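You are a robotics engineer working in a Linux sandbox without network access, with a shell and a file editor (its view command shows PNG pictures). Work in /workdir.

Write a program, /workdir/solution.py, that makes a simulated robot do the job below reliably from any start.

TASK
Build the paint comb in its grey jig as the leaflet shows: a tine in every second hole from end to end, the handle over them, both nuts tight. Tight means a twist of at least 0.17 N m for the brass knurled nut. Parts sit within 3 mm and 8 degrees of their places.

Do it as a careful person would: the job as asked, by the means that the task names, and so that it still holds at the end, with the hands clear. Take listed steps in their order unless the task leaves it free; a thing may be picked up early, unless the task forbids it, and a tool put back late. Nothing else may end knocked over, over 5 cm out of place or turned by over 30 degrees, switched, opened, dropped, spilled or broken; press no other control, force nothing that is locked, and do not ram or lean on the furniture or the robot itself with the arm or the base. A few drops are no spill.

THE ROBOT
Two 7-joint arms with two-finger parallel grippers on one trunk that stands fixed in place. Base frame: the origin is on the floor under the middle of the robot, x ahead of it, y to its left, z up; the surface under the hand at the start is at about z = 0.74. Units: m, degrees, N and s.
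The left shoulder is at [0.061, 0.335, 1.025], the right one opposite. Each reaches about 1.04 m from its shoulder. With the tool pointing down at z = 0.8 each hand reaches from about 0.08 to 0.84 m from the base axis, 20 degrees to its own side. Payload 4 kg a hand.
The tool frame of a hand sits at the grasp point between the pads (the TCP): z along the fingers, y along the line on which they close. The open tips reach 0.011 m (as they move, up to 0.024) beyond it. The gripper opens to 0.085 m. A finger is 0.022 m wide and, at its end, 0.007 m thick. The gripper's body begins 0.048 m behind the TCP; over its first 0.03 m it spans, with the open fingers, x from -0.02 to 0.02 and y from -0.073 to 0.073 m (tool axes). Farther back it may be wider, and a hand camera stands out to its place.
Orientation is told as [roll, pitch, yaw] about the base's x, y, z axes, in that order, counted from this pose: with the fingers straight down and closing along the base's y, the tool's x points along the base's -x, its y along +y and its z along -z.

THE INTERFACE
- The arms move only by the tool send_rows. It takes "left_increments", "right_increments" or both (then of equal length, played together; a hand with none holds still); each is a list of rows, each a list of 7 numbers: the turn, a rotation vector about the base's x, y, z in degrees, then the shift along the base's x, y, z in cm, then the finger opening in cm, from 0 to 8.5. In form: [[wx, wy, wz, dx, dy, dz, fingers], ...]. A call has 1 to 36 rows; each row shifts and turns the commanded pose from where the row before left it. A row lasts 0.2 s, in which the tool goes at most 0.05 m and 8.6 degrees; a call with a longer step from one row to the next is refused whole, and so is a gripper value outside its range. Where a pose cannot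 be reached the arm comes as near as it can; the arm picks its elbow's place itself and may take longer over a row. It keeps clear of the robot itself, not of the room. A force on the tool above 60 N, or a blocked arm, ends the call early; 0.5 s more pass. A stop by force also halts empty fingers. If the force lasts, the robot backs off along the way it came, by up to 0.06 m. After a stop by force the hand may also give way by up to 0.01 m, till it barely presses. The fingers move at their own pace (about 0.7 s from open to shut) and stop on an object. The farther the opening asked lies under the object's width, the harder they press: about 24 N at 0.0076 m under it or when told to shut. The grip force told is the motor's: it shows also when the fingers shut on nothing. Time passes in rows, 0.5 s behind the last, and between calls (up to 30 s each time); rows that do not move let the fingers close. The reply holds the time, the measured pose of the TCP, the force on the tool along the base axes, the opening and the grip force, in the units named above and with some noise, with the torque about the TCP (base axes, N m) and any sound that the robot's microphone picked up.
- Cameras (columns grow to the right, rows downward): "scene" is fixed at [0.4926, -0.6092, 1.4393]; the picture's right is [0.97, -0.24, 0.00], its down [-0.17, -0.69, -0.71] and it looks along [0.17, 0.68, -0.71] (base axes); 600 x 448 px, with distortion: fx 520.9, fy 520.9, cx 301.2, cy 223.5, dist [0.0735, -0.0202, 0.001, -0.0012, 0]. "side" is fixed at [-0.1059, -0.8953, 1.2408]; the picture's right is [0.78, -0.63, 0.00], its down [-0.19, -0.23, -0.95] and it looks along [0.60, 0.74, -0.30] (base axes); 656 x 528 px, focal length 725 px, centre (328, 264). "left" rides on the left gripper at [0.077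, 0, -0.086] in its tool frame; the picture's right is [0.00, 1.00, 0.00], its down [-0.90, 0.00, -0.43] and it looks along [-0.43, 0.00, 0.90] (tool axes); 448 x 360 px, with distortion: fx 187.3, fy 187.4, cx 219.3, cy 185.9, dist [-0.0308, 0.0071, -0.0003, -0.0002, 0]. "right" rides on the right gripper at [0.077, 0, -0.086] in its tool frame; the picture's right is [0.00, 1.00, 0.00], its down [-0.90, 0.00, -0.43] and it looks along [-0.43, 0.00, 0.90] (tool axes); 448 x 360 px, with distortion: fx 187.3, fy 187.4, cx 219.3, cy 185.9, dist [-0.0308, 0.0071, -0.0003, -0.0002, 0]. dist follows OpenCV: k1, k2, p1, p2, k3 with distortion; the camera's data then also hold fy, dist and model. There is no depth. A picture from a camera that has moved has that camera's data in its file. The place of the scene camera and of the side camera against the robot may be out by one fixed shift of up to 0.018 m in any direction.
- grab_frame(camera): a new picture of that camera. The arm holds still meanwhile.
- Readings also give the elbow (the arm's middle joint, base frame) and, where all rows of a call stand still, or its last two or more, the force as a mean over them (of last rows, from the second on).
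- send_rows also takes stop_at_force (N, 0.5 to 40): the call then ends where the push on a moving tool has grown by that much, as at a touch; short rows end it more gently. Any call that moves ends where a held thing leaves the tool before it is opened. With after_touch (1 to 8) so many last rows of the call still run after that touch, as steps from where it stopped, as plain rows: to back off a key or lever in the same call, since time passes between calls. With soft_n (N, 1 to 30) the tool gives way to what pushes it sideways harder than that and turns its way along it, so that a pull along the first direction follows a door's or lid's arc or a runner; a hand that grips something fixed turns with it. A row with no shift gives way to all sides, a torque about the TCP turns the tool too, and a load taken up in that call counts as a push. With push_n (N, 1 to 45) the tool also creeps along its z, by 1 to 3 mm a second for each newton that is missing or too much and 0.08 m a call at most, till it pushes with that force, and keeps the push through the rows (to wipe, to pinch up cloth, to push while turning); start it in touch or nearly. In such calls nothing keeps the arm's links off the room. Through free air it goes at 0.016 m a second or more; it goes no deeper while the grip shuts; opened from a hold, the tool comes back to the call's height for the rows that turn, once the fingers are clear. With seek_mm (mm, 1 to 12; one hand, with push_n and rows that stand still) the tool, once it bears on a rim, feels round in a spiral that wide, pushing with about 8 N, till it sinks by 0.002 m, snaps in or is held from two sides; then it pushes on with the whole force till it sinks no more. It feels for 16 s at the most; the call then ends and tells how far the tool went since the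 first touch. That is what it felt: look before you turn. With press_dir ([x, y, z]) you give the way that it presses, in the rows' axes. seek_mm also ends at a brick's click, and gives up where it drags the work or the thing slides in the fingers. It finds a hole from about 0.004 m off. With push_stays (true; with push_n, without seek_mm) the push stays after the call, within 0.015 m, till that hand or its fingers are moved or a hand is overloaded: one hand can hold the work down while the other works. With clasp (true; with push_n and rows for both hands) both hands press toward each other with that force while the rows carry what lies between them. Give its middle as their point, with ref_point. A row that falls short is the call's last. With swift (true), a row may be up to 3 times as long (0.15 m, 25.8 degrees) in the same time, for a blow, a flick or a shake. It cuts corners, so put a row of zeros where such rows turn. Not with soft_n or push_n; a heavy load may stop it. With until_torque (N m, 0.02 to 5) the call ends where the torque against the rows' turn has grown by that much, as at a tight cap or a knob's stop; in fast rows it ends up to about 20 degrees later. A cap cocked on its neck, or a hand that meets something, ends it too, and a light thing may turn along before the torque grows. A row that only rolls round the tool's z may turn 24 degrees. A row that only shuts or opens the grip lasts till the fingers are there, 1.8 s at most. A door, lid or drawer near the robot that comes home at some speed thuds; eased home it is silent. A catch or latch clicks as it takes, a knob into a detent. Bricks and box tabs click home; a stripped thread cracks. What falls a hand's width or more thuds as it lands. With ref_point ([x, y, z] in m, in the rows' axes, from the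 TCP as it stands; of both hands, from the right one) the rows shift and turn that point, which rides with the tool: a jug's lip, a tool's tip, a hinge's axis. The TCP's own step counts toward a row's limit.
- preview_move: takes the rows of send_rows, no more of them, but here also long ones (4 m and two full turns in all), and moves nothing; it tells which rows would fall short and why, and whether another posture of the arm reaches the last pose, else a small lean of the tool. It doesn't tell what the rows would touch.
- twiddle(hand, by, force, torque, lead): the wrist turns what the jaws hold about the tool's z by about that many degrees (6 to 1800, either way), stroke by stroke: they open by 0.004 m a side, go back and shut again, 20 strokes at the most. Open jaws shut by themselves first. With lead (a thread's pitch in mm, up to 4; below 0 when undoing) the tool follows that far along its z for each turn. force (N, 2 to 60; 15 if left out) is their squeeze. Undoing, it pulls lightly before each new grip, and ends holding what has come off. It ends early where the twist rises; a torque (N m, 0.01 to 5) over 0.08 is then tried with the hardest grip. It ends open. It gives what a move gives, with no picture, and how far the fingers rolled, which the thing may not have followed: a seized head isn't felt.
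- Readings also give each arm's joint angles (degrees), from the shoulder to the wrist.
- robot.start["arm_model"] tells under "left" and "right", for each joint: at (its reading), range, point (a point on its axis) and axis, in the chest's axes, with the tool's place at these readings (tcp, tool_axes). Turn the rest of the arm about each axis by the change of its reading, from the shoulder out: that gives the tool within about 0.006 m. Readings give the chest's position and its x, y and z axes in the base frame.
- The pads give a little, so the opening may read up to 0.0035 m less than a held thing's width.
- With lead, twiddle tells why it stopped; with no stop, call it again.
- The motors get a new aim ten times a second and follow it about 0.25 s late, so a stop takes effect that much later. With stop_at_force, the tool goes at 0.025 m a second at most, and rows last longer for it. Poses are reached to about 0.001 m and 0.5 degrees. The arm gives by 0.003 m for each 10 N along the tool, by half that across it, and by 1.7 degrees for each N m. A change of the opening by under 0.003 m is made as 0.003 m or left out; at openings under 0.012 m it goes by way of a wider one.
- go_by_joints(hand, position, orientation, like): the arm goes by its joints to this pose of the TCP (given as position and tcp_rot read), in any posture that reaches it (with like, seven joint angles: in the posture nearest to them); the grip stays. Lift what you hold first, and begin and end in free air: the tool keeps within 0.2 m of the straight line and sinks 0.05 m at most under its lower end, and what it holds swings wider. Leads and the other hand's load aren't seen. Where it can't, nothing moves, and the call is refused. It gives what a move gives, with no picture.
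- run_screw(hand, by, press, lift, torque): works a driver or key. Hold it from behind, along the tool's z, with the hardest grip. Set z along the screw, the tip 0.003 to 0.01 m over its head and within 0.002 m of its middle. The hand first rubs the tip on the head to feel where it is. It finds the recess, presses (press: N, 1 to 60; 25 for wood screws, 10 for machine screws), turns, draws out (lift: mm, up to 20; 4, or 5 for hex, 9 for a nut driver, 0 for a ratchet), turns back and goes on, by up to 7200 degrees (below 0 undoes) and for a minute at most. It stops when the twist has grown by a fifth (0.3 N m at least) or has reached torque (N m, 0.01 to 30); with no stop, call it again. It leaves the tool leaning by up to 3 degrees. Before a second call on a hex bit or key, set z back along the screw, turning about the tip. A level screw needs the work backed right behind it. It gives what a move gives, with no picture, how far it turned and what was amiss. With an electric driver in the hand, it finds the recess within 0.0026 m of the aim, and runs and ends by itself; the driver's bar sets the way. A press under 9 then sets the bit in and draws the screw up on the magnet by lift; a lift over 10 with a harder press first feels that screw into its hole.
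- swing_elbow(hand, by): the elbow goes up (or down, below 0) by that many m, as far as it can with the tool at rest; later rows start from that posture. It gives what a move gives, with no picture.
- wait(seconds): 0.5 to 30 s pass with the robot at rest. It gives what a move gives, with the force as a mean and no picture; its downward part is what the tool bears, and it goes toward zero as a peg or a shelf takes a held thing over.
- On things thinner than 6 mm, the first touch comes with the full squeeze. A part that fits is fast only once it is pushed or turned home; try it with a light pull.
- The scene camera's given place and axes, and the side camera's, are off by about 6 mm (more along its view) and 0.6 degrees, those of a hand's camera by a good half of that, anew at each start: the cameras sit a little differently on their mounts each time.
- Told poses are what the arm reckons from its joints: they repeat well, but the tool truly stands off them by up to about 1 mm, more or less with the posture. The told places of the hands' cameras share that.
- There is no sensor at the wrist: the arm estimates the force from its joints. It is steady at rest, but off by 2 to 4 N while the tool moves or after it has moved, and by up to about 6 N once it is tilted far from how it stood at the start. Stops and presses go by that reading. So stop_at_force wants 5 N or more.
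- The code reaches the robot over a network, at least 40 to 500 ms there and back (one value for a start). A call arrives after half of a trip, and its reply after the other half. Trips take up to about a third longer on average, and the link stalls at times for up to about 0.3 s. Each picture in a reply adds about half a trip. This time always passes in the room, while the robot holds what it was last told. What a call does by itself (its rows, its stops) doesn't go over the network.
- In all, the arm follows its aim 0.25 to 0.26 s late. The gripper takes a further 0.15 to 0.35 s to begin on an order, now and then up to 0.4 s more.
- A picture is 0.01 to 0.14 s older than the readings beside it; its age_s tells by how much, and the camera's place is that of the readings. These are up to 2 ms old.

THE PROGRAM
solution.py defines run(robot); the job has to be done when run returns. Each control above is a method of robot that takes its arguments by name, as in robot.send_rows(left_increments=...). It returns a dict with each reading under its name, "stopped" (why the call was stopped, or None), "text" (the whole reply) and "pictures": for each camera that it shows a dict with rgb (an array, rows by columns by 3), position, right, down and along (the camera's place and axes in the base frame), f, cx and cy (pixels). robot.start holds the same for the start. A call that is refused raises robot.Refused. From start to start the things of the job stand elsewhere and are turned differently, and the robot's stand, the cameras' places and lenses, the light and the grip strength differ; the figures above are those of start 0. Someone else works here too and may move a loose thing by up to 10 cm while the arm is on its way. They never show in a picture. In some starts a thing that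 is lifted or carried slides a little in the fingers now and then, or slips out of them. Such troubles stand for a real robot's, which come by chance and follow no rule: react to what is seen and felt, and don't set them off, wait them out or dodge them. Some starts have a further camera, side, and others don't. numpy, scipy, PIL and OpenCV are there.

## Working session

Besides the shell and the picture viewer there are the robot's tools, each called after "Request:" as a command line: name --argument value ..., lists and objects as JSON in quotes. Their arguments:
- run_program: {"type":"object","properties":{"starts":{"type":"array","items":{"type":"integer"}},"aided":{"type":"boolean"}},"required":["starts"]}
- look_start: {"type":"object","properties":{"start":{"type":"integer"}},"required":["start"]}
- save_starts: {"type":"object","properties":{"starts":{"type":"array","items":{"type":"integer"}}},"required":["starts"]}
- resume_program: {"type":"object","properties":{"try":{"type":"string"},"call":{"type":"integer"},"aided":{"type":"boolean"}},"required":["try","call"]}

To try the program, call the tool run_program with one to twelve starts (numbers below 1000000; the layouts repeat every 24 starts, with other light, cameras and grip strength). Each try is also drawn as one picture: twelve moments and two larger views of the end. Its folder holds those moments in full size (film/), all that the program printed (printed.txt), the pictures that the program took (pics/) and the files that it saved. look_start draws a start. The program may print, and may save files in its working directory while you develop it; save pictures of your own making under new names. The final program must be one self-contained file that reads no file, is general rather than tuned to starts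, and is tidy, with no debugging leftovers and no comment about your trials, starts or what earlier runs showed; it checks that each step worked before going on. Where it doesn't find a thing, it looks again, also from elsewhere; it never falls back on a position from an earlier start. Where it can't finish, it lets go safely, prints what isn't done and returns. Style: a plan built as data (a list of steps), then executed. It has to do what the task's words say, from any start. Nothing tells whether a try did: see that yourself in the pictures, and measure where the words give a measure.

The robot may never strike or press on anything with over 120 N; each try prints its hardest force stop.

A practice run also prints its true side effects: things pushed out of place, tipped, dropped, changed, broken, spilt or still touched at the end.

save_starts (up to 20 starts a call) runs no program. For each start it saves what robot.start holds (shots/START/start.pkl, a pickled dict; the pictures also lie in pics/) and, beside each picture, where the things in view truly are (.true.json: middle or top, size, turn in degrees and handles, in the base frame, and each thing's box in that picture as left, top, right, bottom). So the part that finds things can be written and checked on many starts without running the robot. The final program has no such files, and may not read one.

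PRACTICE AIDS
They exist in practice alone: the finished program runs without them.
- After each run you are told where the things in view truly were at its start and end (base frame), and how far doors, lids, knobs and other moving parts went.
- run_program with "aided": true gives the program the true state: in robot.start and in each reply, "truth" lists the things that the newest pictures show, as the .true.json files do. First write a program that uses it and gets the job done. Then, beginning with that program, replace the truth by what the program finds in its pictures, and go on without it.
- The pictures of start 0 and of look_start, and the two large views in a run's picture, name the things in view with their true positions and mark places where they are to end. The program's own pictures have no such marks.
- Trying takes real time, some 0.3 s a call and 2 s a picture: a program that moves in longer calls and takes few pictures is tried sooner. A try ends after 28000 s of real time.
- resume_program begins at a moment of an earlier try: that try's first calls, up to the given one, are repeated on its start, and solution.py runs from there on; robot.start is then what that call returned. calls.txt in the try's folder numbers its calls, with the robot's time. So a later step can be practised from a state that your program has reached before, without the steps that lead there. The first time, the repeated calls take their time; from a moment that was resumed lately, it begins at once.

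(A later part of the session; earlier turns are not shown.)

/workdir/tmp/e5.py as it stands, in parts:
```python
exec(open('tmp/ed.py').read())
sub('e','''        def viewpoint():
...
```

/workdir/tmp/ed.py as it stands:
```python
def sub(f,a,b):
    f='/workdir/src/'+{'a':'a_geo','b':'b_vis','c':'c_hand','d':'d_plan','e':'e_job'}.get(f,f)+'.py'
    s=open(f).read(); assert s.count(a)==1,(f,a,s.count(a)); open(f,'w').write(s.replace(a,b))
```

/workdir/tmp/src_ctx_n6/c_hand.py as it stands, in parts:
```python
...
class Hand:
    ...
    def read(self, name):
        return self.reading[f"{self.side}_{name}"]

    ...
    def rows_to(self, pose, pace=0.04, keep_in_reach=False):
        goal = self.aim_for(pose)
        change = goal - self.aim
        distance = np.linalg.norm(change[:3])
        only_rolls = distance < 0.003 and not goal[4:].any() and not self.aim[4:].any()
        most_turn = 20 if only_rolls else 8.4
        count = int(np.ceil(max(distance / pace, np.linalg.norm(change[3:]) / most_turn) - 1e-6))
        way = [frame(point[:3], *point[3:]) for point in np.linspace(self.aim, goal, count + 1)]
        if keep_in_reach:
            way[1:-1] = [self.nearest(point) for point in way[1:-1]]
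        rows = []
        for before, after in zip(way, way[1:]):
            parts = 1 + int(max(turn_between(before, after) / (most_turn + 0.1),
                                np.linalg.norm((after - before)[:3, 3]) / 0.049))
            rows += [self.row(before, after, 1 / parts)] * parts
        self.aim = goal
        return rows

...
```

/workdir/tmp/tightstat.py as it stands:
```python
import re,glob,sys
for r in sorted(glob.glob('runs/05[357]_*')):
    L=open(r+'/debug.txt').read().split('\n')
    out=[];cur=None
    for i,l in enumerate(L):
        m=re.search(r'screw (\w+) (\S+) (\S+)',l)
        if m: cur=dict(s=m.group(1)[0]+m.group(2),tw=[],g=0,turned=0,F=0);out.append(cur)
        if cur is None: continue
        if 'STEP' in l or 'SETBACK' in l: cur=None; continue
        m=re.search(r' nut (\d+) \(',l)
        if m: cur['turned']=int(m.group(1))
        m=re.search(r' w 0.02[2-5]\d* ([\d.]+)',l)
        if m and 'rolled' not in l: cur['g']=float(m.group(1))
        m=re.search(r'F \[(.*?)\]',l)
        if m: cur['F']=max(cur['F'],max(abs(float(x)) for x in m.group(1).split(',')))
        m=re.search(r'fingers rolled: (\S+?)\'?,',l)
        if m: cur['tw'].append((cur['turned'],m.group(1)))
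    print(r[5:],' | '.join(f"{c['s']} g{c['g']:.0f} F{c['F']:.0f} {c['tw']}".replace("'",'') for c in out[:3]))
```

Request:
run_program --starts '[1450,1451,1452,1453,1454,1455,1456,1457,1458,1459,1469,1474]'

```text
start 1450: the program ran to its end; ended at 923 s after 433 calls; force stops 0; side effects: none; picture: runs/063_start1450/film.png
truly, at the start (base frame, m): grey comb jig middle [0.677, 0.07, 0.77], turned -177.0 degrees; drilled comb bar middle [0.615, 0.375, 0.772], turned 108.0 degrees; green-headed tine middle [0.565, -0.075, 0.78], turned -90.0 degrees; green-headed tine middle [0.615, -0.075, 0.78], turned -90.0 degrees; green-headed tine middle [0.665, -0.075, 0.78], turned -90.0 degrees; green-headed tine middle [0.715, -0.075, 0.78], turned -90.0 degrees; green-headed tine middle [0.765, -0.075, 0.78], turned -90.0 degrees; teal comb handle middle [0.756, 0.466, 0.768], turned 89.0 degrees; brass knurled nut middle [0.615, -0.165, 0.754], turned -90.0 degrees; brass knurled nut middle [0.715, -0.125, 0.754], turned -70.0 degrees; comb tine board middle [0.665, -0.12, 0.769], turned -90.0 degrees; comb bar board middle [0.647, 0.484, 0.744], turned -79.0 degrees
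truly, at the end (base frame, m): grey comb jig middle [0.677, 0.07, 0.77], turned -177.0 degrees; drilled comb bar middle [0.676, 0.07, 0.815], turned -177.0 degrees; green-headed tine middle [0.746, 0.073, 0.789], turned -71.0 degrees; green-headed tine middle [0.606, 0.068, 0.789], turned -122.0 degrees; green-headed tine middle [0.642, 0.069, 0.789], turned -117.0 degrees; green-headed tine middle [0.676, 0.07, 0.789], turned -74.0 degrees; green-headed tine middle [0.711, 0.072, 0.789], turned -97.0 degrees; teal comb handle middle [0.677, 0.07, 0.83], turned 2.0 degrees; brass knurled nut middle [0.77, 0.074, 0.832], turned -109.0 degrees; brass knurled nut middle [0.582, 0.066, 0.832], turned -119.0 degrees; comb bar board middle [0.647, 0.484, 0.744], turned -79.0 degrees
The comb is built.

start 1451: the program ran to its end; ended at 751 s after 344 calls; force stops 0; side effects: none; picture: runs/063_start1451/film.png
truly, at the start (base frame, m): grey comb jig middle [0.678, 0.1, 0.77], turned -90.0 degrees; drilled comb bar middle [0.678, 0.377, 0.772], turned 1.0 degrees; green-headed tine middle [0.567, -0.179, 0.78], turned -87.0 degrees; green-headed tine middle [0.617, -0.177, 0.78], turned -87.0 degrees; green-headed tine middle [0.667, -0.174, 0.78], turned -87.0 degrees; green-headed tine middle [0.717, -0.171, 0.78], turned -87.0 degrees; green-headed tine middle [0.767, -0.168, 0.78], turned -87.0 degrees; teal comb handle middle [0.629, 0.48, 0.771], turned 3.0 degrees; brass knurled nut middle [0.616, -0.22, 0.754], turned -162.0 degrees; brass knurled nut middle [0.713, -0.109, 0.754], turned 45.0 degrees; comb tine board middle [0.669, -0.219, 0.769], turned -87.0 degrees
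truly, at the end (base frame, m): grey comb jig middle [0.678, 0.1, 0.77], turned -90.0 degrees; drilled comb bar middle [0.678, 0.101, 0.815], turned -90.0 degrees; green-headed tine middle [0.677, 0.031, 0.789], turned 18.0 degrees; green-headed tine middle [0.677, 0.065, 0.789], turned -78.0 degrees; green-headed tine middle [0.678, 0.135, 0.789], turned -41.0 degrees; green-headed tine middle [0.679, 0.171, 0.789], turned 133.0 degrees; green-headed tine middle [0.678, 0.1, 0.789], turned -67.0 degrees; teal comb handle middle [0.678, 0.1, 0.83], turned -91.0 degrees; brass knurled nut middle [0.677, 0.007, 0.832], turned 125.0 degrees; brass knurled nut middle [0.679, 0.195, 0.832], turned 67.0 degrees; comb bar board middle [0.67, 0.394, 0.744], turned -96.0 degrees
The comb is built.

start 1452: the program ran to its end; ended at 784 s after 381 calls; force stops 0; side effects: none; picture: runs/063_start1452/film.png
truly, at the start (base frame, m): grey comb jig middle [0.628, 0.1, 0.77], turned -90.0 degrees; drilled comb bar middle [0.578, 0.334, 0.772], turned 28.0 degrees; green-headed tine middle [0.528, -0.155, 0.78], turned -90.0 degrees; green-headed tine middle [0.578, -0.155, 0.78], turned -90.0 degrees; green-headed tine middle [0.628, -0.155, 0.78], turned -90.0 degrees; green-headed tine middle [0.678, -0.155, 0.78], turned -90.0 degrees; green-headed tine middle [0.728, -0.155, 0.78], turned -90.0 degrees; teal comb handle middle [0.577, 0.521, 0.768], turned -93.0 degrees; brass knurled nut middle [0.584, -0.118, 0.754], turned 169.0 degrees; brass knurled nut middle [0.672, -0.119, 0.754], turned -174.0 degrees; comb tine board middle [0.628, -0.2, 0.769], turned -90.0 degrees; comb bar board middle [0.623, 0.403, 0.744], turned -86.0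 degrees; comb leaflet middle [0.893, 0.1, 0.873], turned -90.0 degrees
truly, at the end (base frame, m): grey comb jig middle [0.628, 0.1, 0.77], turned -90.0 degrees; drilled comb bar middle [0.628, 0.1, 0.815], turned -90.0 degrees; green-headed tine middle [0.628, 0.065, 0.789], turned -76.0 degrees; green-headed tine middle [0.628, 0.135, 0.789], turned -76.0 degrees; green-headed tine middle [0.629, 0.17, 0.789], turned -136.0 degrees; green-headed tine middle [0.629, 0.1, 0.789], turned -76.0 degrees; green-headed tine middle [0.628, 0.03, 0.789], turned -76.0 degrees; teal comb handle middle [0.628, 0.099, 0.83], turned 89.0 degrees; brass knurled nut middle [0.629, 0.194, 0.832], turned -123.0 degrees; brass knurled nut middle [0.627, 0.006, 0.832], turned 119.0 degrees; comb bar board middle [0.623, 0.403, 0.744], turned -86.0 degrees
The comb is built.

start 1453: the program ran to its end; ended at 703 s after 379 calls; force stops 0; side effects: none; picture: runs/063_start1453/film.png
truly, at the start (base frame, m): grey comb jig middle [0.628, 0.05, 0.77], turned -90.0 degrees; drilled comb bar middle [0.567, 0.324, 0.772], turned 9.0 degrees; green-headed tine middle [0.529, -0.191, 0.78], turned -92.0 degrees; green-headed tine middle [0.579, -0.192, 0.78], turned -92.0 degrees; green-headed tine middle [0.629, -0.194, 0.78], turned -92.0 degrees; green-headed tine middle [0.679, -0.196, 0.78], turned -92.0 degrees; green-headed tine middle [0.729, -0.197, 0.78], turned -92.0 degrees; teal comb handle middle [0.622, 0.434, 0.771], turned -13.0 degrees; brass knurled nut middle [0.576, -0.282, 0.754], turned -92.0 degrees; brass knurled nut middle [0.674, -0.245, 0.754], turned -113.0 degrees; comb tine board middle [0.628, -0.239, 0.769], turned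 -92.0 degrees
truly, at the end (base frame, m): grey comb jig middle [0.628, 0.05, 0.77], turned -90.0 degrees; drilled comb bar middle [0.628, 0.051, 0.815], turned -90.0 degrees; green-headed tine middle [0.627, 0.016, 0.789], turned -76.0 degrees; green-headed tine middle [0.628, 0.086, 0.789], turned -105.0 degrees; green-headed tine middle [0.628, 0.121, 0.789], turned -46.0 degrees; green-headed tine middle [0.627, 0.051, 0.789], turned -49.0 degrees; green-headed tine middle [0.627, -0.019, 0.789], turned 13.0 degrees; teal comb handle middle [0.628, 0.051, 0.83], turned -90.0 degrees; brass knurled nut middle [0.627, -0.043, 0.832], turned -85.0 degrees; brass knurled nut middle [0.629, 0.145, 0.832], turned -151.0 degrees; comb bar board middle [0.628, 0.35, 0.744], turned -90.0 degrees; comb tine board middle [0.627, -0.239, 0.769], turned -92.0 degrees
set the first nut on its stud: the fingers did not shut on the nut
The comb is built.

start 1454: the program ran to its end; ended at 709 s after 359 calls; force stops 0; side effects: none; picture: runs/063_start1454/film.png
truly, at the start (base frame, m): grey comb jig middle [0.678, 0.15, 0.77], turned -90.0 degrees; drilled comb bar middle [0.679, 0.423, 0.772], turned 2.0 degrees; green-headed tine middle [0.572, -0.117, 0.78], turned -95.0 degrees; green-headed tine middle [0.622, -0.121, 0.78], turned -95.0 degrees; green-headed tine middle [0.672, -0.125, 0.78], turned -95.0 degrees; green-headed tine middle [0.722, -0.129, 0.78], turned -95.0 degrees; green-headed tine middle [0.771, -0.132, 0.78], turned -95.0 degrees; teal comb handle middle [0.616, 0.575, 0.768], turned -143.0 degrees; brass knurled nut middle [0.616, -0.025, 0.745], turned -24.0 degrees; brass knurled nut middle [0.714,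 -0.218, 0.754], turned -95.0 degrees; comb tine board middle [0.668, -0.169, 0.769], turned -95.0 degrees; comb bar board middle [0.639, 0.456, 0.744], turned -94.0 degrees
truly, at the end (base frame, m): grey comb jig middle [0.678, 0.15, 0.77], turned -90.0 degrees; drilled comb bar middle [0.679, 0.151, 0.815], turned -90.0 degrees; green-headed tine middle [0.679, 0.116, 0.789], turned 175.0 degrees; green-headed tine middle [0.679, 0.186, 0.789], turned 15.0 degrees; green-headed tine middle [0.679, 0.221, 0.789], turned -136.0 degrees; green-headed tine middle [0.678, 0.151, 0.789], turned -106.0 degrees; green-headed tine middle [0.679, 0.081, 0.789], turned 15.0 degrees; teal comb handle middle [0.679, 0.151, 0.83], turned 90.0 degrees; brass knurled nut middle [0.679, 0.245, 0.832], turned -31.0 degrees; brass knurled nut middle [0.679, 0.057, 0.832], turned -78.0 degrees; comb bar board middle [0.639, 0.456, 0.744], turned -94.0 degrees
The comb is built.

start 1455: the program ran to its end; ended at 683 s after 398 calls; force stops 0; side effects: none; picture: runs/063_start1455/film.png
truly, at the start (base frame, m): grey comb jig middle [0.678, 0.15, 0.77], turned -90.0 degrees; drilled comb bar middle [0.675, 0.554, 0.772], turned -25.0 degrees; green-headed tine middle [0.569, -0.092, 0.78], turned -87.0 degrees; green-headed tine middle [0.619, -0.089, 0.78], turned -87.0 degrees; green-headed tine middle [0.669, -0.087, 0.78], turned -87.0 degrees; green-headed tine middle [0.718, -0.085, 0.78], turned -87.0 degrees; green-headed tine middle [0.768, -0.082, 0.78], turned -87.0 degrees; teal comb handle middle [0.63, 0.394, 0.771], turned 9.0 degrees; brass knurled nut middle [0.623, -0.179, 0.754], turned -87.0 degrees; brass knurled nut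 middle [0.723, -0.175, 0.754], turned -87.0 degrees; comb bar board middle [0.63, 0.457, 0.744], turned -104.0 degrees; comb tine board middle [0.671, -0.132, 0.769], turned -87.0 degrees
truly, at the end (base frame, m): grey comb jig middle [0.678, 0.15, 0.77], turned -90.0 degrees; drilled comb bar middle [0.678, 0.15, 0.815], turned -90.0 degrees; green-headed tine middle [0.678, 0.08, 0.789], turned -167.0 degrees; green-headed tine middle [0.678, 0.15, 0.789], turned -136.0 degrees; green-headed tine middle [0.679, 0.22, 0.789], turned -138.0 degrees; green-headed tine middle [0.678, 0.184, 0.789], turned -136.0 degrees; green-headed tine middle [0.678, 0.114, 0.789], turned -81.0 degrees; teal comb handle middle [0.677, 0.15, 0.83], turned -90.0 degrees; brass knurled nut middle [0.678, 0.056, 0.832], turned -91.0 degrees; brass knurled nut middle [0.678, 0.244, 0.832], turned -88.0 degrees; comb bar board middle [0.63, 0.457, 0.744], turned -104.0 degrees
The comb is built.

start 1456: the program ran to its end; ended at 703 s after 393 calls; force stops 0; side effects: none; picture: runs/063_start1456/film.png
truly, at the start (base frame, m): grey comb jig middle [0.628, 0.15, 0.77], turned -90.0 degrees; drilled comb bar middle [0.568, 0.411, 0.772], turned -164.0 degrees; green-headed tine middle [0.531, -0.15, 0.78], turned -88.0 degrees; green-headed tine middle [0.581, -0.148, 0.78], turned -88.0 degrees; green-headed tine middle [0.631, -0.147, 0.78], turned -88.0 degrees; green-headed tine middle [0.681, -0.145, 0.78], turned -88.0 degrees; green-headed tine middle [0.731, -0.144, 0.78], turned -88.0 degrees; teal comb handle middle [0.595, 0.489, 0.771], turned 3.0 degrees; brass knurled nut middle [0.573, -0.189, 0.754], turned 85.0 degrees;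 brass knurled nut middle [0.676, -0.212, 0.754], turned 8.0 degrees; comb tine board middle [0.632, -0.192, 0.769], turned -88.0 degrees
truly, at the end (base frame, m): grey comb jig middle [0.628, 0.15, 0.77], turned -90.0 degrees; drilled comb bar middle [0.628, 0.151, 0.815], turned 90.0 degrees; green-headed tine middle [0.627, 0.081, 0.789], turned -106.0 degrees; green-headed tine middle [0.628, 0.151, 0.789], turned -80.0 degrees; green-headed tine middle [0.629, 0.221, 0.789], turned -135.0 degrees; green-headed tine middle [0.628, 0.186, 0.789], turned -75.0 degrees; green-headed tine middle [0.628, 0.116, 0.789], turned -74.0 degrees; teal comb handle middle [0.628, 0.151, 0.83], turned -91.0 degrees; brass knurled nut middle [0.628, 0.245, 0.832], turned 143.0 degrees; brass knurled nut middle [0.627, 0.057, 0.832], turned -33.0 degrees; comb bar board middle [0.598, 0.449, 0.744], turned -87.0 degrees
The comb is built.

start 1457: the program ran to its end; ended at 926 s after 434 calls; force stops 0; side effects: none; picture: runs/063_start1457/film.png
truly, at the start (base frame, m): grey comb jig middle [0.628, 0.25, 0.77], turned -90.0 degrees; drilled comb bar middle [0.563, 0.54, 0.772], turned 179.0 degrees; green-headed tine middle [0.552, -0.054, 0.78], turned -88.0 degrees; green-headed tine middle [0.602, -0.052, 0.78], turned -88.0 degrees; green-headed tine middle [0.652, -0.05, 0.78], turned -88.0 degrees; green-headed tine middle [0.702, -0.049, 0.78], turned -88.0 degrees; green-headed tine middle [0.752, -0.047, 0.78], turned -88.0 degrees; teal comb handle middle [0.593, 0.598, 0.771], turned 177.0 degrees; brass knurled nut middle [0.605, -0.142, 0.754], turned -88.0 degrees; brass knurled nut middle [0.705, -0.139, 0.754],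 turned -88.0 degrees; comb tine board middle [0.653, -0.095, 0.769], turned -88.0 degrees
truly, at the end (base frame, m): grey comb jig middle [0.628, 0.25, 0.77], turned -90.0 degrees; drilled comb bar middle [0.628, 0.25, 0.815], turned 90.0 degrees; green-headed tine middle [0.628, 0.216, 0.789], turned -75.0 degrees; green-headed tine middle [0.628, 0.285, 0.789], turned -45.0 degrees; green-headed tine middle [0.628, 0.32, 0.789], turned 71.0 degrees; green-headed tine middle [0.628, 0.251, 0.789], turned -75.0 degrees; green-headed tine middle [0.628, 0.181, 0.789], turned -67.0 degrees; teal comb handle middle [0.629, 0.251, 0.83], turned 90.0 degrees; brass knurled nut middle [0.628, 0.344, 0.832], turned -91.0 degrees; brass knurled nut middle [0.628, 0.156, 0.832], turned -76.0 degrees; comb bar board middle [0.616, 0.567, 0.744], turned -88.0 degrees
The comb is built.

start 1458: the program ran to its end; ended at 674 s after 354 calls; force stops 0; side effects: none; picture: runs/063_start1458/film.png
truly, at the start (base frame, m): grey comb jig middle [0.678, 0.05, 0.77], turned -90.0 degrees; drilled comb bar middle [0.625, 0.311, 0.772], turned -11.0 degrees; green-headed tine middle [0.572, -0.182, 0.78], turned -91.0 degrees; green-headed tine middle [0.622, -0.183, 0.78], turned -91.0 degrees; green-headed tine middle [0.672, -0.183, 0.78], turned -91.0 degrees; green-headed tine middle [0.722, -0.184, 0.78], turned -91.0 degrees; green-headed tine middle [0.772, -0.184, 0.78], turned -91.0 degrees; teal comb handle middle [0.653, 0.436, 0.771], turned -148.0 degrees; brass knurled nut middle [0.621, -0.273, 0.754], turned -91.0 degrees; brass knurled nut middle [0.716, -0.218, 0.754], turned -91.0 degrees; comb bar board middle [0.661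, 0.375, 0.744], turned -96.0 degrees; comb tine board middle [0.671, -0.228, 0.769], turned -91.0 degrees
truly, at the end (base frame, m): grey comb jig middle [0.678, 0.05, 0.77], turned -90.0 degrees; drilled comb bar middle [0.679, 0.05, 0.815], turned -90.0 degrees; green-headed tine middle [0.678, -0.021, 0.789], turned -15.0 degrees; green-headed tine middle [0.679, 0.049, 0.789], turned -105.0 degrees; green-headed tine middle [0.678, 0.119, 0.789], turned -46.0 degrees; green-headed tine middle [0.679, 0.085, 0.789], turned -47.0 degrees; green-headed tine middle [0.679, 0.014, 0.789], turned -58.0 degrees; teal comb handle middle [0.678, 0.05, 0.83], turned 90.0 degrees; brass knurled nut middle [0.678, -0.044, 0.832], turned -81.0 degrees; brass knurled nut middle [0.679, 0.144, 0.832], turned -142.0 degrees; comb bar board middle [0.661, 0.375, 0.744], turned -96.0 degrees
The comb is built.

start 1459: the program ran to its end; ended at 943 s after 491 calls; force stops 0; side effects: none; picture: runs/063_start1459/film.png
truly, at the start (base frame, m): grey comb jig middle [0.628, 0.2, 0.77], turned -90.0 degrees; drilled comb bar middle [0.594, 0.397, 0.772], turned 18.0 degrees; green-headed tine middle [0.528, -0.055, 0.78], turned -90.0 degrees; green-headed tine middle [0.578, -0.055, 0.78], turned -90.0 degrees; green-headed tine middle [0.628, -0.055, 0.78], turned -90.0 degrees; green-headed tine middle [0.678, -0.055, 0.78], turned -90.0 degrees; green-headed tine middle [0.728, -0.055, 0.78], turned -90.0 degrees; teal comb handle middle [0.567, 0.563, 0.768], turned -55.0 degrees; brass knurled nut middle [0.578, -0.145, 0.754], turned -90.0 degrees; brass knurled nut middle [0.673, -0.015, 0.754], turned -155.0 degrees; comb tine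 board middle [0.628, -0.1, 0.769], turned -90.0 degrees; comb bar board middle [0.628, 0.5, 0.744], turned -90.0 degrees
truly, at the end (base frame, m): grey comb jig middle [0.628, 0.2, 0.77], turned -90.0 degrees; drilled comb bar middle [0.628, 0.201, 0.815], turned -90.0 degrees; green-headed tine middle [0.627, 0.131, 0.789], turned -135.0 degrees; green-headed tine middle [0.627, 0.236, 0.789], turned 34.0 degrees; green-headed tine middle [0.628, 0.27, 0.789], turned -94.0 degrees; green-headed tine middle [0.627, 0.201, 0.789], turned -62.0 degrees; green-headed tine middle [0.627, 0.166, 0.789], turned -75.0 degrees; teal comb handle middle [0.628, 0.2, 0.83], turned -90.0 degrees; brass knurled nut middle [0.628, 0.107, 0.832], turned -102.0 degrees; brass knurled nut middle [0.627, 0.295, 0.832], turned 94.0 degrees; comb bar board middle [0.628, 0.5, 0.744], turned -90.0 degrees
put a tine into hole 3: the tine is not seen in its seat
put a tine into hole 3: the tine slipped out of the fingers
put a tine into hole 9: the tine slipped out of the fingers
set the first nut on its stud: the fingers did not shut on the nut
The comb is built.

start 1469: the program ran to its end; ended at 813 s after 429 calls; force stops 0; side effects: none; picture: runs/063_start1469/film.png
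truly, at the start (base frame, m): grey comb jig middle [0.668, 0.065, 0.77], turned 166.0 degrees; drilled comb bar middle [0.632, 0.348, 0.772], turned 172.0 degrees; green-headed tine middle [0.578, -0.105, 0.78], turned -90.0 degrees; green-headed tine middle [0.628, -0.105, 0.78], turned -90.0 degrees; green-headed tine middle [0.678, -0.105, 0.78], turned -90.0 degrees; green-headed tine middle [0.728, -0.105, 0.78], turned -90.0 degrees; green-headed tine middle [0.778, -0.105, 0.78], turned -90.0 degrees; teal comb handle middle [0.664, 0.543, 0.771], turned 177.0 degrees; brass knurled nut middle [0.628, -0.195, 0.754], turned -90.0 degrees; brass knurled nut middle [0.742, -0.064, 0.754], turned -54.0 degrees; comb tine board middle [0.678, -0.15, 0.769], turned -90.0 degrees
truly, at the end (base frame, m): grey comb jig middle [0.668, 0.065, 0.77], turned 166.0 degrees; drilled comb bar middle [0.667, 0.066, 0.815], turned 166.0 degrees; green-headed tine middle [0.599, 0.083, 0.789], turned -59.0 degrees; green-headed tine middle [0.633, 0.075, 0.789], turned -149.0 degrees; green-headed tine middle [0.668, 0.066, 0.789], turned -90.0 degrees; green-headed tine middle [0.701, 0.058, 0.789], turned -68.0 degrees; green-headed tine middle [0.735, 0.05, 0.789], turned -128.0 degrees; teal comb handle middle [0.668, 0.066, 0.83], turned 167.0 degrees; brass knurled nut middle [0.759, 0.044, 0.832], turned -112.0 degrees; brass knurled nut middle [0.576, 0.088, 0.832], turned -22.0 degrees; comb bar board middle [0.662, 0.449, 0.744], turned -100.0 degrees
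tighten the first nut: row 2 steps farther than a row can; nothing moved
The comb is built.

start 1474: the program ran to its end; ended at 953 s after 465 calls; force stops 0; side effects: none; picture: runs/063_start1474/film.png
truly, at the start (base frame, m): grey comb jig middle [0.677, 0.07, 0.77], turned -177.0 degrees; drilled comb bar middle [0.615, 0.375, 0.772], turned 108.0 degrees; green-headed tine middle [0.565, -0.075, 0.78], turned -90.0 degrees; green-headed tine middle [0.615, -0.075, 0.78], turned -90.0 degrees; green-headed tine middle [0.665, -0.075, 0.78], turned -90.0 degrees; green-headed tine middle [0.715, -0.075, 0.78], turned -90.0 degrees; green-headed tine middle [0.765, -0.075, 0.78], turned -90.0 degrees; teal comb handle middle [0.756, 0.466, 0.768], turned 89.0 degrees; brass knurled nut middle [0.615, -0.165, 0.754], turned -90.0 degrees; brass knurled nut middle [0.715, -0.125, 0.754], turned -70.0 degrees; comb tine board middle [0.665, -0.12, 0.769], turned -90.0 degrees
truly, at the end (base frame, m): grey comb jig middle [0.677, 0.07, 0.77], turned -177.0 degrees; drilled comb bar middle [0.677, 0.07, 0.815], turned -177.0 degrees; green-headed tine middle [0.747, 0.074, 0.789], turned -75.0 degrees; green-headed tine middle [0.607, 0.067, 0.789], turned -36.0 degrees; green-headed tine middle [0.643, 0.068, 0.789], turned -72.0 degrees; green-headed tine middle [0.677, 0.071, 0.789], turned -41.0 degrees; green-headed tine middle [0.712, 0.072, 0.789], turned -63.0 degrees; teal comb handle middle [0.676, 0.071, 0.83], turned 2.0 degrees; brass knurled nut middle [0.771, 0.074, 0.832], turned -100.0 degrees; brass knurled nut middle [0.583, 0.066, 0.832], turned -123.0 degrees; comb bar board middle [0.647, 0.484, 0.744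], turned -79.0 degrees
set the second nut on its stud: the nut is not seen in its seat
The comb is built.
```

```bash
cd /workdir; python tmp/tightstat.py >/dev/null; sed -i "s#runs/05\[357\]_\*#runs/063_*#" tmp/tightstat.py; python tmp/tightstat.py; for r in 063_start1469; do grep -B4 -m1 "SETBACK" runs/$r/debug.txt | sed -E 's/ +/ /g' | cut -c1-200; done; for r in 057_start1446 063_start1453 063_start1459; do echo "== $r"; grep -B11 -m1 "did not shut on the nut" runs/$r/debug.txt | grep -v " view " | sed -E 's/ +/ /g; s/Tz.* w/w/; s/j7.*//' | cut -c1-150; done
```

```text
063_start1450 r0 g23 F4 [(2239, 2.0)] | l-25 g23 F5 [(2162, 1.0)]
063_start1451 l0 g25 F2 [(2241, 2.0)] | r0 g25 F3 [(2240, 19.0)]
063_start1452 l0 g19 F5 [(2240, 30.0), (2520, 30.0), (2800, 17.0)] | r0 g19 F5 [(2240, 30.0), (2274, 2.0)]
063_start1453 l0 g26 F7 [(2240, 2.0)] | r0 g26 F4 [(2233, 18.0)]
063_start1454 l0 g22 F4 [(2260, 18.0)] | l0 g22 F5 [(2114, 17.0)]
063_start1455 l0 g37 F5 [(2258, 2.0)] | l0 g41 F6 [(2257, 2.0)]
063_start1456 l0 g33 F6 [(2247, 2.0)] | r0 g35 F3 [(2191, 2.0)]
063_start1457 l0 g38 F4 [(2253, 2.0)] | l0 g38 F3 [(2256, 1.0)]
063_start1458 l0 g28 F4 [(2182, 2.0)] | r0 g27 F4 [(2189, 17.0)]
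063_start1459 l0 g35 F5 [(2250, 1.0)] | l0 g34 F4 [(2242, 2.0)]
063_start1469 l0 g27 F3 [] | l0 g27 F4 [(2197, 2.0)] | l-25 g26 F6 [(2188, 2.0)]
063_start1474 r0 g36 F5 [(2244, 2.0)] | l-25 g32 F4 [(2243, 2.0)]
 429.7 #241 l 2 (577.9 88.8 852.6|-65.5 -0.0 0.2) e[-0.1 0.8 -0.4 0.0 -0.0 0.2] F [0.44, 1.89, -0.98] Tz -0.02 w 0.034 0.0 j7 -105.7 
 431.0 #242 l 3 (578.2 87.7 851.6|-65.5 -0.0 0.2) e[0.2 -0.3 -1.4 0.0 -0.0 0.2] F [1.24, 1.46, -1.48] Tz -0.04 w 0.034 0.1 j7 -105.8 
 432.4 #243 l 1 (577.7 87.4 851.7|-65.5 -0.0 0.2) e[-0.3 -0.6 -1.3 0.0 -0.0 0.2] F [0.72, 1.12, -0.93] Tz -0.07 w 0.0244 25.3 j7 -105.9 
 434.0 #244 l 14 (577.2 88.4 851.0|-106.9 -0.2 -0.2) e[-0.8 0.4 -1.0 -121.4 -0.2 -0.2] F [0.9, -1.3, -0.6] Tz -0.08 w 0.0248 26.7 j7 -78.9 [stopped in row 3 (left hand): the torque grew by the amount 
 434.0 #245 SETBACK tighten the first nut row 2 steps farther than a row can; nothing moved Traceback (most recent call last):
== 057_start1446
 461.8 #242 l 17 (409.5 480.1 1020.1|162.8 -0.2 0.1) e[-0.5 0.1 0.1 0.3 -0.2 0.1] F [-0.55, 1.13, 0.78] w 0.0848 0.0 
 465.1 #243 r 13 (645.1 -254.3 864.9|-165.1 -20.0 0.1) e[0.1 -0.3 0.9 -0.1 0.0 0.1] F [0.77, -0.68, -0.19] w 0.0376 0.1 
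 465.1 #244 sighted nut (677.3 -244.2 749.0|-165.0 -0.0 -0.0) 1.0 off (0.3 -0.8 0.1|0.0 -0.0 -0.0)
 466.9 #245 r 4 (664.2 -248.2 812.0|-165.1 -20.0 0.1) e[0.2 -0.2 1.0 -0.1 0.0 0.1] F [0.33, -0.24, 0.04] w 0.0376 0.1 
 469.4 #246 r 9 (674.8 -245.6 777.9|-165.1 -20.0 0.1) e[-0.2 -0.6 -0.1 -0.1 0.0 0.1] F [0.6, -0.1, 1.2] w 0.0376 0.1 
 469.4 #247 sighted nut (677.3 -244.2 749.0|-165.0 -0.0 -0.0) 0.0 off (0.0 0.0 0.0|-0.0 0.0 -0.0)
 471.0 #248 r 1 (674.8 -245.8 778.4|-165.1 -20.0 0.1) e[-0.2 -0.8 0.4 -0.1 0.0 0.1] F [0.57, -0.01, 1.16] w 0.0149 0.1 
 472.3 #249 r 1 (674.8 -245.8 778.4|-165.1 -20.0 0.1) e[-0.2 -0.8 0.4 -0.1 0.0 0.1] F [0.53, 0.02, 1.16] w 0.0376 0.0 
 473.8 #250 r 4 (658.0 -250.0 826.2|-165.1 -20.0 0.1) e[0.0 -1.0 1.2 -0.1 0.0 0.1] F [-0.1, -1.5, -0.7] w 0.0376 0.0 
 473.8 #250 SETBACK set the second nut on its stud the fingers did not shut on the nut 
== 063_start1453
 270.3 #174 l 18 (410.5 481.5 1020.6|163.0 -0.0 -0.1) e[0.5 1.5 0.6 0.5 -0.0 -0.1] F [0.12, -3.09, 2.67] w 0.0849 0.1 
 273.4 #175 r 13 (669.5 -263.3 869.4|-104.7 -10.1 -0.3) e[0.5 -0.3 0.4 0.3 -0.1 -0.3] F [1.68, -0.31, -0.17] w 0.0375 0.1 
 273.4 #176 sighted nut (673.6 -245.1 749.0|-105.0 0.0 -0.0) 1.0 off (0.3 -0.6 0.1|0.0 0.0 -0.0)
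 274.9 #177 r 4 (671.5 -253.9 811.6|-104.7 -10.1 -0.3) e[0.5 0.1 0.6 0.3 -0.1 -0.3] F [1.2, -0.92, -0.22] w 0.0375 0.0 
 277.3 #178 r 9 (673.2 -247.1 777.0|-104.7 -10.1 -0.3) e[0.2 0.9 0.0 0.3 -0.1 -0.3] F [1.2, -1.4, 0.7] w 0.0375 0.1 
 277.3 #179 sighted nut (673.6 -245.1 749.0|-105.0 0.0 -0.0) 0.0 off (0.0 0.0 -0.0|0.0 0.0 -0.0)
 278.8 #180 r 1 (673.2 -247.3 777.3|-104.7 -10.1 -0.3) e[0.2 0.7 0.3 0.3 -0.1 -0.3] F [1.17, -1.5, 0.78] w 0.0144 0.1 
 280.0 #181 r 1 (673.2 -247.3 777.3|-104.7 -10.1 -0.3) e[0.2 0.7 0.3 0.3 -0.1 -0.3] F [1.15, -1.49, 0.77] w 0.0384 0.1 
 281.4 #182 r 4 (671.8 -255.6 826.4|-104.7 -10.2 -0.2) e[0.8 0.4 0.4 0.3 -0.2 -0.2] F [0.3, -1.9, -1.6] w 0.0387 0.0 
 281.4 #182 SETBACK set the first nut on its stud the fingers did not shut on the nut 
== 063_start1459
 471.8 #271 l 9 (667.6 -11.4 870.7|90.2 0.2 0.0) e[-2.4 1.6 0.7 0.2 0.2 0.0] F [0.55, -0.96, -1.52] w 0.0377 0.1 
 471.8 #272 sighted nut (672.3 -15.5 749.0|90.0 0.0 0.0) 0.93 off (-1.1 -0.5 0.0|0.0 0.0 0.0)
 473.8 #273 l 4 (671.5 -13.9 810.5|90.3 0.1 -0.2) e[-0.5 2.1 0.5 0.3 0.1 -0.2] F [0.92, -0.68, -1.54] w 0.0377 0.0 
 475.1 #274 l 3 (672.5 -16.3 810.4|90.2 0.1 -0.2) e[0.5 -0.3 0.4 0.2 0.1 -0.2] F [1.3, -0.15, -0.74] w 0.0377 0.1 
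 477.9 #275 l 9 (672.1 -16.4 782.4|90.2 0.1 -0.1) e[0.1 -0.4 7.4 0.2 0.1 -0.1] F [-0.1, -0.4, -0.2] was asked; the commanded pose now lies on the rows
 479.2 #276 l 2 (672.3 -16.4 782.4|90.2 0.1 -0.1) e[0.3 -0.4 7.4 0.2 0.1 -0.1] F [-0.1, -0.4, -0.5] was asked; the commanded pose now lies on the rows
 479.2 #277 sighted nut (672.3 -15.5 749.0|90.0 0.0 0.0) 0.0 off (0.0 0.0 0.0|0.0 0.0 0.0)
 480.6 #278 l 1 (672.5 -16.5 782.4|90.2 0.1 -0.2) e[0.5 -0.5 0.4 0.2 0.1 -0.2] F [0.23, -0.72, -1.17] w 0.0377 0.3 
 482.1 #279 l 4 (671.7 -16.6 832.1|90.2 0.1 -0.2) e[-0.3 -0.6 0.1 0.2 0.1 -0.2] F [0.1, -0.2, -0.8] w 0.0377 0.1 
 482.1 #279 SETBACK set the first nut on its stud the fingers did not shut on the nut 
```

```bash
cd /workdir; cat > tmp/e6.py <<'EOF'
exec(open('tmp/ed.py').read())
sub('c','only_rolls = distance < 0.003','only_rolls = distance < 0.0018')
EOF
python tmp/e6.py; for r in 063_start1474 063_start1459; do echo "== $r"; grep -B22 -A12 -m1 "not seen in its seat" runs/$r/debug.txt | grep -v " view \|preview\|shaft" | sed -E 's/ +/ /g; s/Tz.* w /w /; s/j7.*//; s/-0\.0\b/0/g; s/\.0\b//g' | cut -c1-150; done
```

```text
== 063_start1474
 592.8 #295 l 1 (613.1 -165.5 776.2|165.3 -14.8 0.1) e[0.1 -0.5 -0.8 0.3 0.2 0.1] F [0.99, 2.18, -1.16] w 0.0239 34.1 
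 594.3 #296 l 3 (612.9 -164.9 811.6|165.3 -14.7 0.1) e[-0.1 0.1 -0.4 0.3 0.3 0.1] F [2, 1, -2] w 0.0239 33.8 
 597.7 #297 l 13 (748 79.2 879.6|167 -14.7 0) e[0 0.2 -0.4 0 0.3 0] F [2.69, 0.68, -1.78] w 0.0239 34.3 
 597.7 #298 held nut (0 0.7 1.3|0 0 0) 0.97 abs (5.4 0.7 -25.4|0 14.8 0)
 597.7 #298 work (677.3 70.6 792|2.4 0 0) 0.67 0.72 (0.9 -0.2 0|0.2 0 0)
 597.7 #298 stud (771.4 74.2 827|2.4 0 0) 0.79 (0.1 -0.4 0|0 0 0)
 599.7 #299 l 3 (770.1 75.1 872.2|167.5 -14.7 0) e[0.1 0.1 -0.8 0 0.3 0] F [2.65, 2.08, -1.54] w 0.0239 34.4 
 599.7 #299 aim nut 0 off (0.2 0 9.5|0.1 0.1 0)
 601.9 #300 l 7 (770 75.4 862.3|167.5 -14.6 0) e[0 0.4 -0.7 0 0.4 0] F [2.4, 1.9, -0.9] w 0.0239 34.6 
 601.9 #300 sunk nut -0.4
 603 #301 l 1 (770.1 75.2 863.5|167.5 -14.7 0) e[0.1 0.2 0.5 0 -0.2 0] F [2.6, 2, -1.2] w 0.0239 34.1 
 604.4 #302 l 1 (770.1 75.3 863.7|167.5 -14.7 0) e[0.1 0.3 0.7 0 -0.2 0] F [2.57, 1.98, -1.07] w 0.0323 0 
 605.6 #303 l 2 (770.2 75 894|167.5 -14.7 0) e[0.2 0 1 0 -0.2 0] F [1.7, 2.3, -2.4] w 0.0323 0 
 607 #304 l 3 (770.9 74.1 900.9|167.5 -14.7 0) e[-0.1 0.1 0.9 0 -0.2 0] F [1.58, 2.36, -1.46] w 0.0323 0.1 
 607 #305 work (676.5 70.6 792|2.7 0 0) 0.68 0.69 (-0.9 0.4 0|0.4 0 0)
 612.3 #306 l 19 (730.4 145.2 891|-64.9 0 -0.2) e[-0.6 0.2 1 0.1 0 -0.2] F [1.86, 0.59, 1.1] w 0.0853 0.1 
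 618.4 #308 l 24 (698 52.8 890.6|115 -0.1 -0.3) e[0 -0.2 0.6 0 -0.1 -0.3] F [1.97, 1.37, -1.14] w 0.0853 0.1 
 618.4 #309 sits nut (0.5 -0.1 0.3|0 0 0) 0.6
 618.4 #309 SETBACK set the second nut on its stud the nut is not seen in its seat 
 622.4 #310 l 13 (694.6 46.5 890|25.3 -0.1 0.5) e[-0.4 0.5 0 0.3 -0.1 0.5] F [1.53, 1.59, 1.3] w 0.0853 0 
 626.4 #312 l 13 (697.5 52.5 889.2|115.1 -0.3 0.5) e[-0.5 -0.5 -0.8 0.1 -0.3 0.5] F [1.33, 1.52, -0.64] w 0.0853 0 
 630.4 #314 l 13 (728.4 137.4 889.3|-154.9 -0.1 0.4) e[-0.6 -0.6 -0.7 0.1 -0.1 0.4] F [1.82, 2.93, 0.71] w 0.0853 0.1 
 634.3 #316 l 13 (730.2 143.9 889.5|-64.9 -0.1 0.5) e[-0.8 -1.1 -0.5 0.1 -0.1 0.5] F [2.17, 1.14, 0.39] w 0.0853 0.2 
 634.3 #317 locate nut [((771.8 75.2 833.4|0 0 0), (0.91)), ((873.2 69.1 796.4|-179.7 39.6 -3), (0.28)), ((872.9 69.3 796.8|-179.5 41 -4.3), (0.29))]
 634.3 #317 stock nut [(771.8 75.2 833.4|0 0 0)] 
 634.3 #317 STEP 13 tighten the second nut
 634.3 #317 screw left -25 100
== 063_start1459
 140.2 #73 l 3 (577.6 -55.7 860|150.1 0 -0.1) e[-0.4 0.3 0 0.1 0 -0.1] F [0.47, 0.16, -0.42] w 0.0263 0 
 142.9 #74 l 9 (577.9 -55.8 824.4|150.1 0 -0.1) e[-0.1 0.2 -0.6 0.1 0 -0.1] F [0.1, 0, -1.3] w 0.0263 0 
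 142.9 #75 sighted tine (578.3 -56.8 799|150 0 0) 0.94 off (-0.6 0.3 0|0 0 0)
 144.7 #76 l 1 (578 -55.9 824.9|150.1 0 -0.1) e[0 0.1 -0.1 0.1 0 -0.1] F [0.19, -0.04, -1.1] w 0.0129 33.2 
 146.5 #77 l 5 (577.5 -55.8 880.6|150 0 -0.1) e[-0.5 0.2 -0.4 0 0 -0.1] F [0.1, 0.3, -2.4] w 0.0129 32.7 
 150 #78 l 13 (626.7 235.8 895.8|165.5 0 -0.2) e[-0.3 0.8 -0.2 0 0 -0.2] F [-0.18, 0.07, -3.23] w 0.0129 33.1 
 150 #79 held tine (0 0.6 0.3|0 0 0) 0.8 abs (-0.7 0.6 -25.6|0 0 0)
 150 #79 work (627.8 199.6 792|-89.4 0 0) 0.86 0.99 (0.4 0 0|0 0 0)
 151.8 #80 l 3 (627 235.7 888.9|165.4 0 -0.2) e[0 0.7 -0.1 -0.1 0 -0.2] F [-0.15, -0.02, -2.44] w 0.0129 33.1 
 151.8 #80 aim tine 0 off (0 -0.5 43|-0.2 0 -0.2)
 154.2 #81 l 8 (627 235.4 876.9|165.4 0 -0.2) e[0 0.4 -0.1 -0.1 0 -0.2] F [0.6, 0.2, -1.1] w 0.0129 33 
 156.5 #82 l 8 (626.6 235.4 844.9|165.4 0 -0.2) e[-0.4 0.4 -1.1 -0.1 0 -0.2] F [-0.2, 0.6, -1.1] w 0.0129 33 
 156.5 #82 sunk tine -1
 157.4 #83 l 1 (626.8 235.4 846.7|165.4 0 -0.2) e[-0.2 0.4 0.7 -0.1 0 -0.2] F [0, 0.5, -1.2] w 0.0129 33 
 158.8 #84 l 1 (626.9 235.4 846.8|165.4 0 -0.2) e[-0.1 0.4 0.8 -0.1 0 -0.2] F [0.05, 0.51, -1.18] w 0.0215 0.1 
 159.9 #85 l 2 (626.6 235.8 876.6|165.4 -0.1 -0.2) e[-0.4 0.8 0.6 -0.1 -0.1 -0.2] F [1.7, 0.1, -0.2] w 0.0215 0 
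 161.3 #86 l 3 (626.8 235.6 901.2|165.4 -0.1 -0.2) e[-0.2 0.6 1.2 -0.1 -0.1 -0.2] F [1.75, 0.7, 0.03] w 0.0215 0 
 161.3 #87 work (628.9 200 792|-89.7 0 0) 0.91 0.93 (-0.5 1.1 0|-0.3 0 0)
 161.3 #87 sits tine (0 0 0|0 0 0) 0
 161.3 #87 SETBACK put a tine into hole 3 the tine is not seen in its seat 
 166.4 #88 l 19 (565.9 190.7 889.5|35.2 0 -0.1) e[-0.1 -1.3 -0.5 0.2 0 -0.1] F [1.14, 0.04, -1.59] w 0.0851 0.1 
 170.1 #90 l 13 (670.3 172.3 889.6|125.1 0 0) e[0.3 -0.7 -0.4 0.1 0 0] F [1.26, 0.91, -1.44] w 0.0851 0 
 174 #92 l 13 (689 276.9 888.9|-144.8 0.2 0.2) e[0 -1.1 -1.1 0.2 0.2 0.2] F [1.93, -0.44, 0.38] w 0.0851 0 
 177.8 #94 l 13 (584.7 294.2 889.4|-55.1 0.2 0) e[0.7 -1.8 -0.6 -0.1 0.2 0] F [0.58, -0.02, -1.8] w 0.0851 0.1 
 177.8 #95 locate tine [((429.5 336.5 751.2|-172.5 37 180), (0.13))]
 177.8 #95 stock tine [(526.8 -54.1 799|0 0 0), (726.6 -54.9 799|0 0 0), (676.7 -54.6 799|0 0 0)] 
 180.4 #96 l 4 (643 326.4 889.3|-51.1 0.1 0.2) e[0 -1.6 -0.7 -0.1 0.1 0.2] F [0.79, -1.33, -0.66] w 0.0851 0.1 
```

```bash
cd /workdir && ls && wc -l src/*.py && cat build.py
```

```text
build.py
dev
pics
runs
shots
solution.py
src
start0
tmp
  280 src/a_geo.py
  484 src/b_vis.py
  274 src/c_hand.py
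  148 src/d_plan.py
  692 src/e_job.py
 1878 total
"""build.py final | dev [stop=N] [resume=RUN:STEP]"""
import sys,pickle,glob
src=''.join(open(f).read() for f in sorted(glob.glob('/workdir/src/[a-z]_*.py')))
opt=dict(a.split('=') for a in sys.argv[2:])
if sys.argv[1]=='final':
    out=''.join(l for l in src.splitlines(True) if '#DBG' not in l)
else:
    res=None
    if 'resume' in opt:
        r,k=opt['resume'].split(':'); res=pickle.load(open(f'/workdir/runs/{r}/ckpt.pkl','rb'))[int(k)]; print('resume at call',res[1])
    out=src+open('/workdir/dev/dbg.py').read()+f"RESUME={res!r}\nSTOP_AT={opt.get('stop',99)}\n"+(open(opt['extra']).read() if 'extra' in opt else '')
open('/workdir/solution.py','w').write(out); compile(out,'solution.py','exec'); print(len(out.splitlines()),'lines')
```

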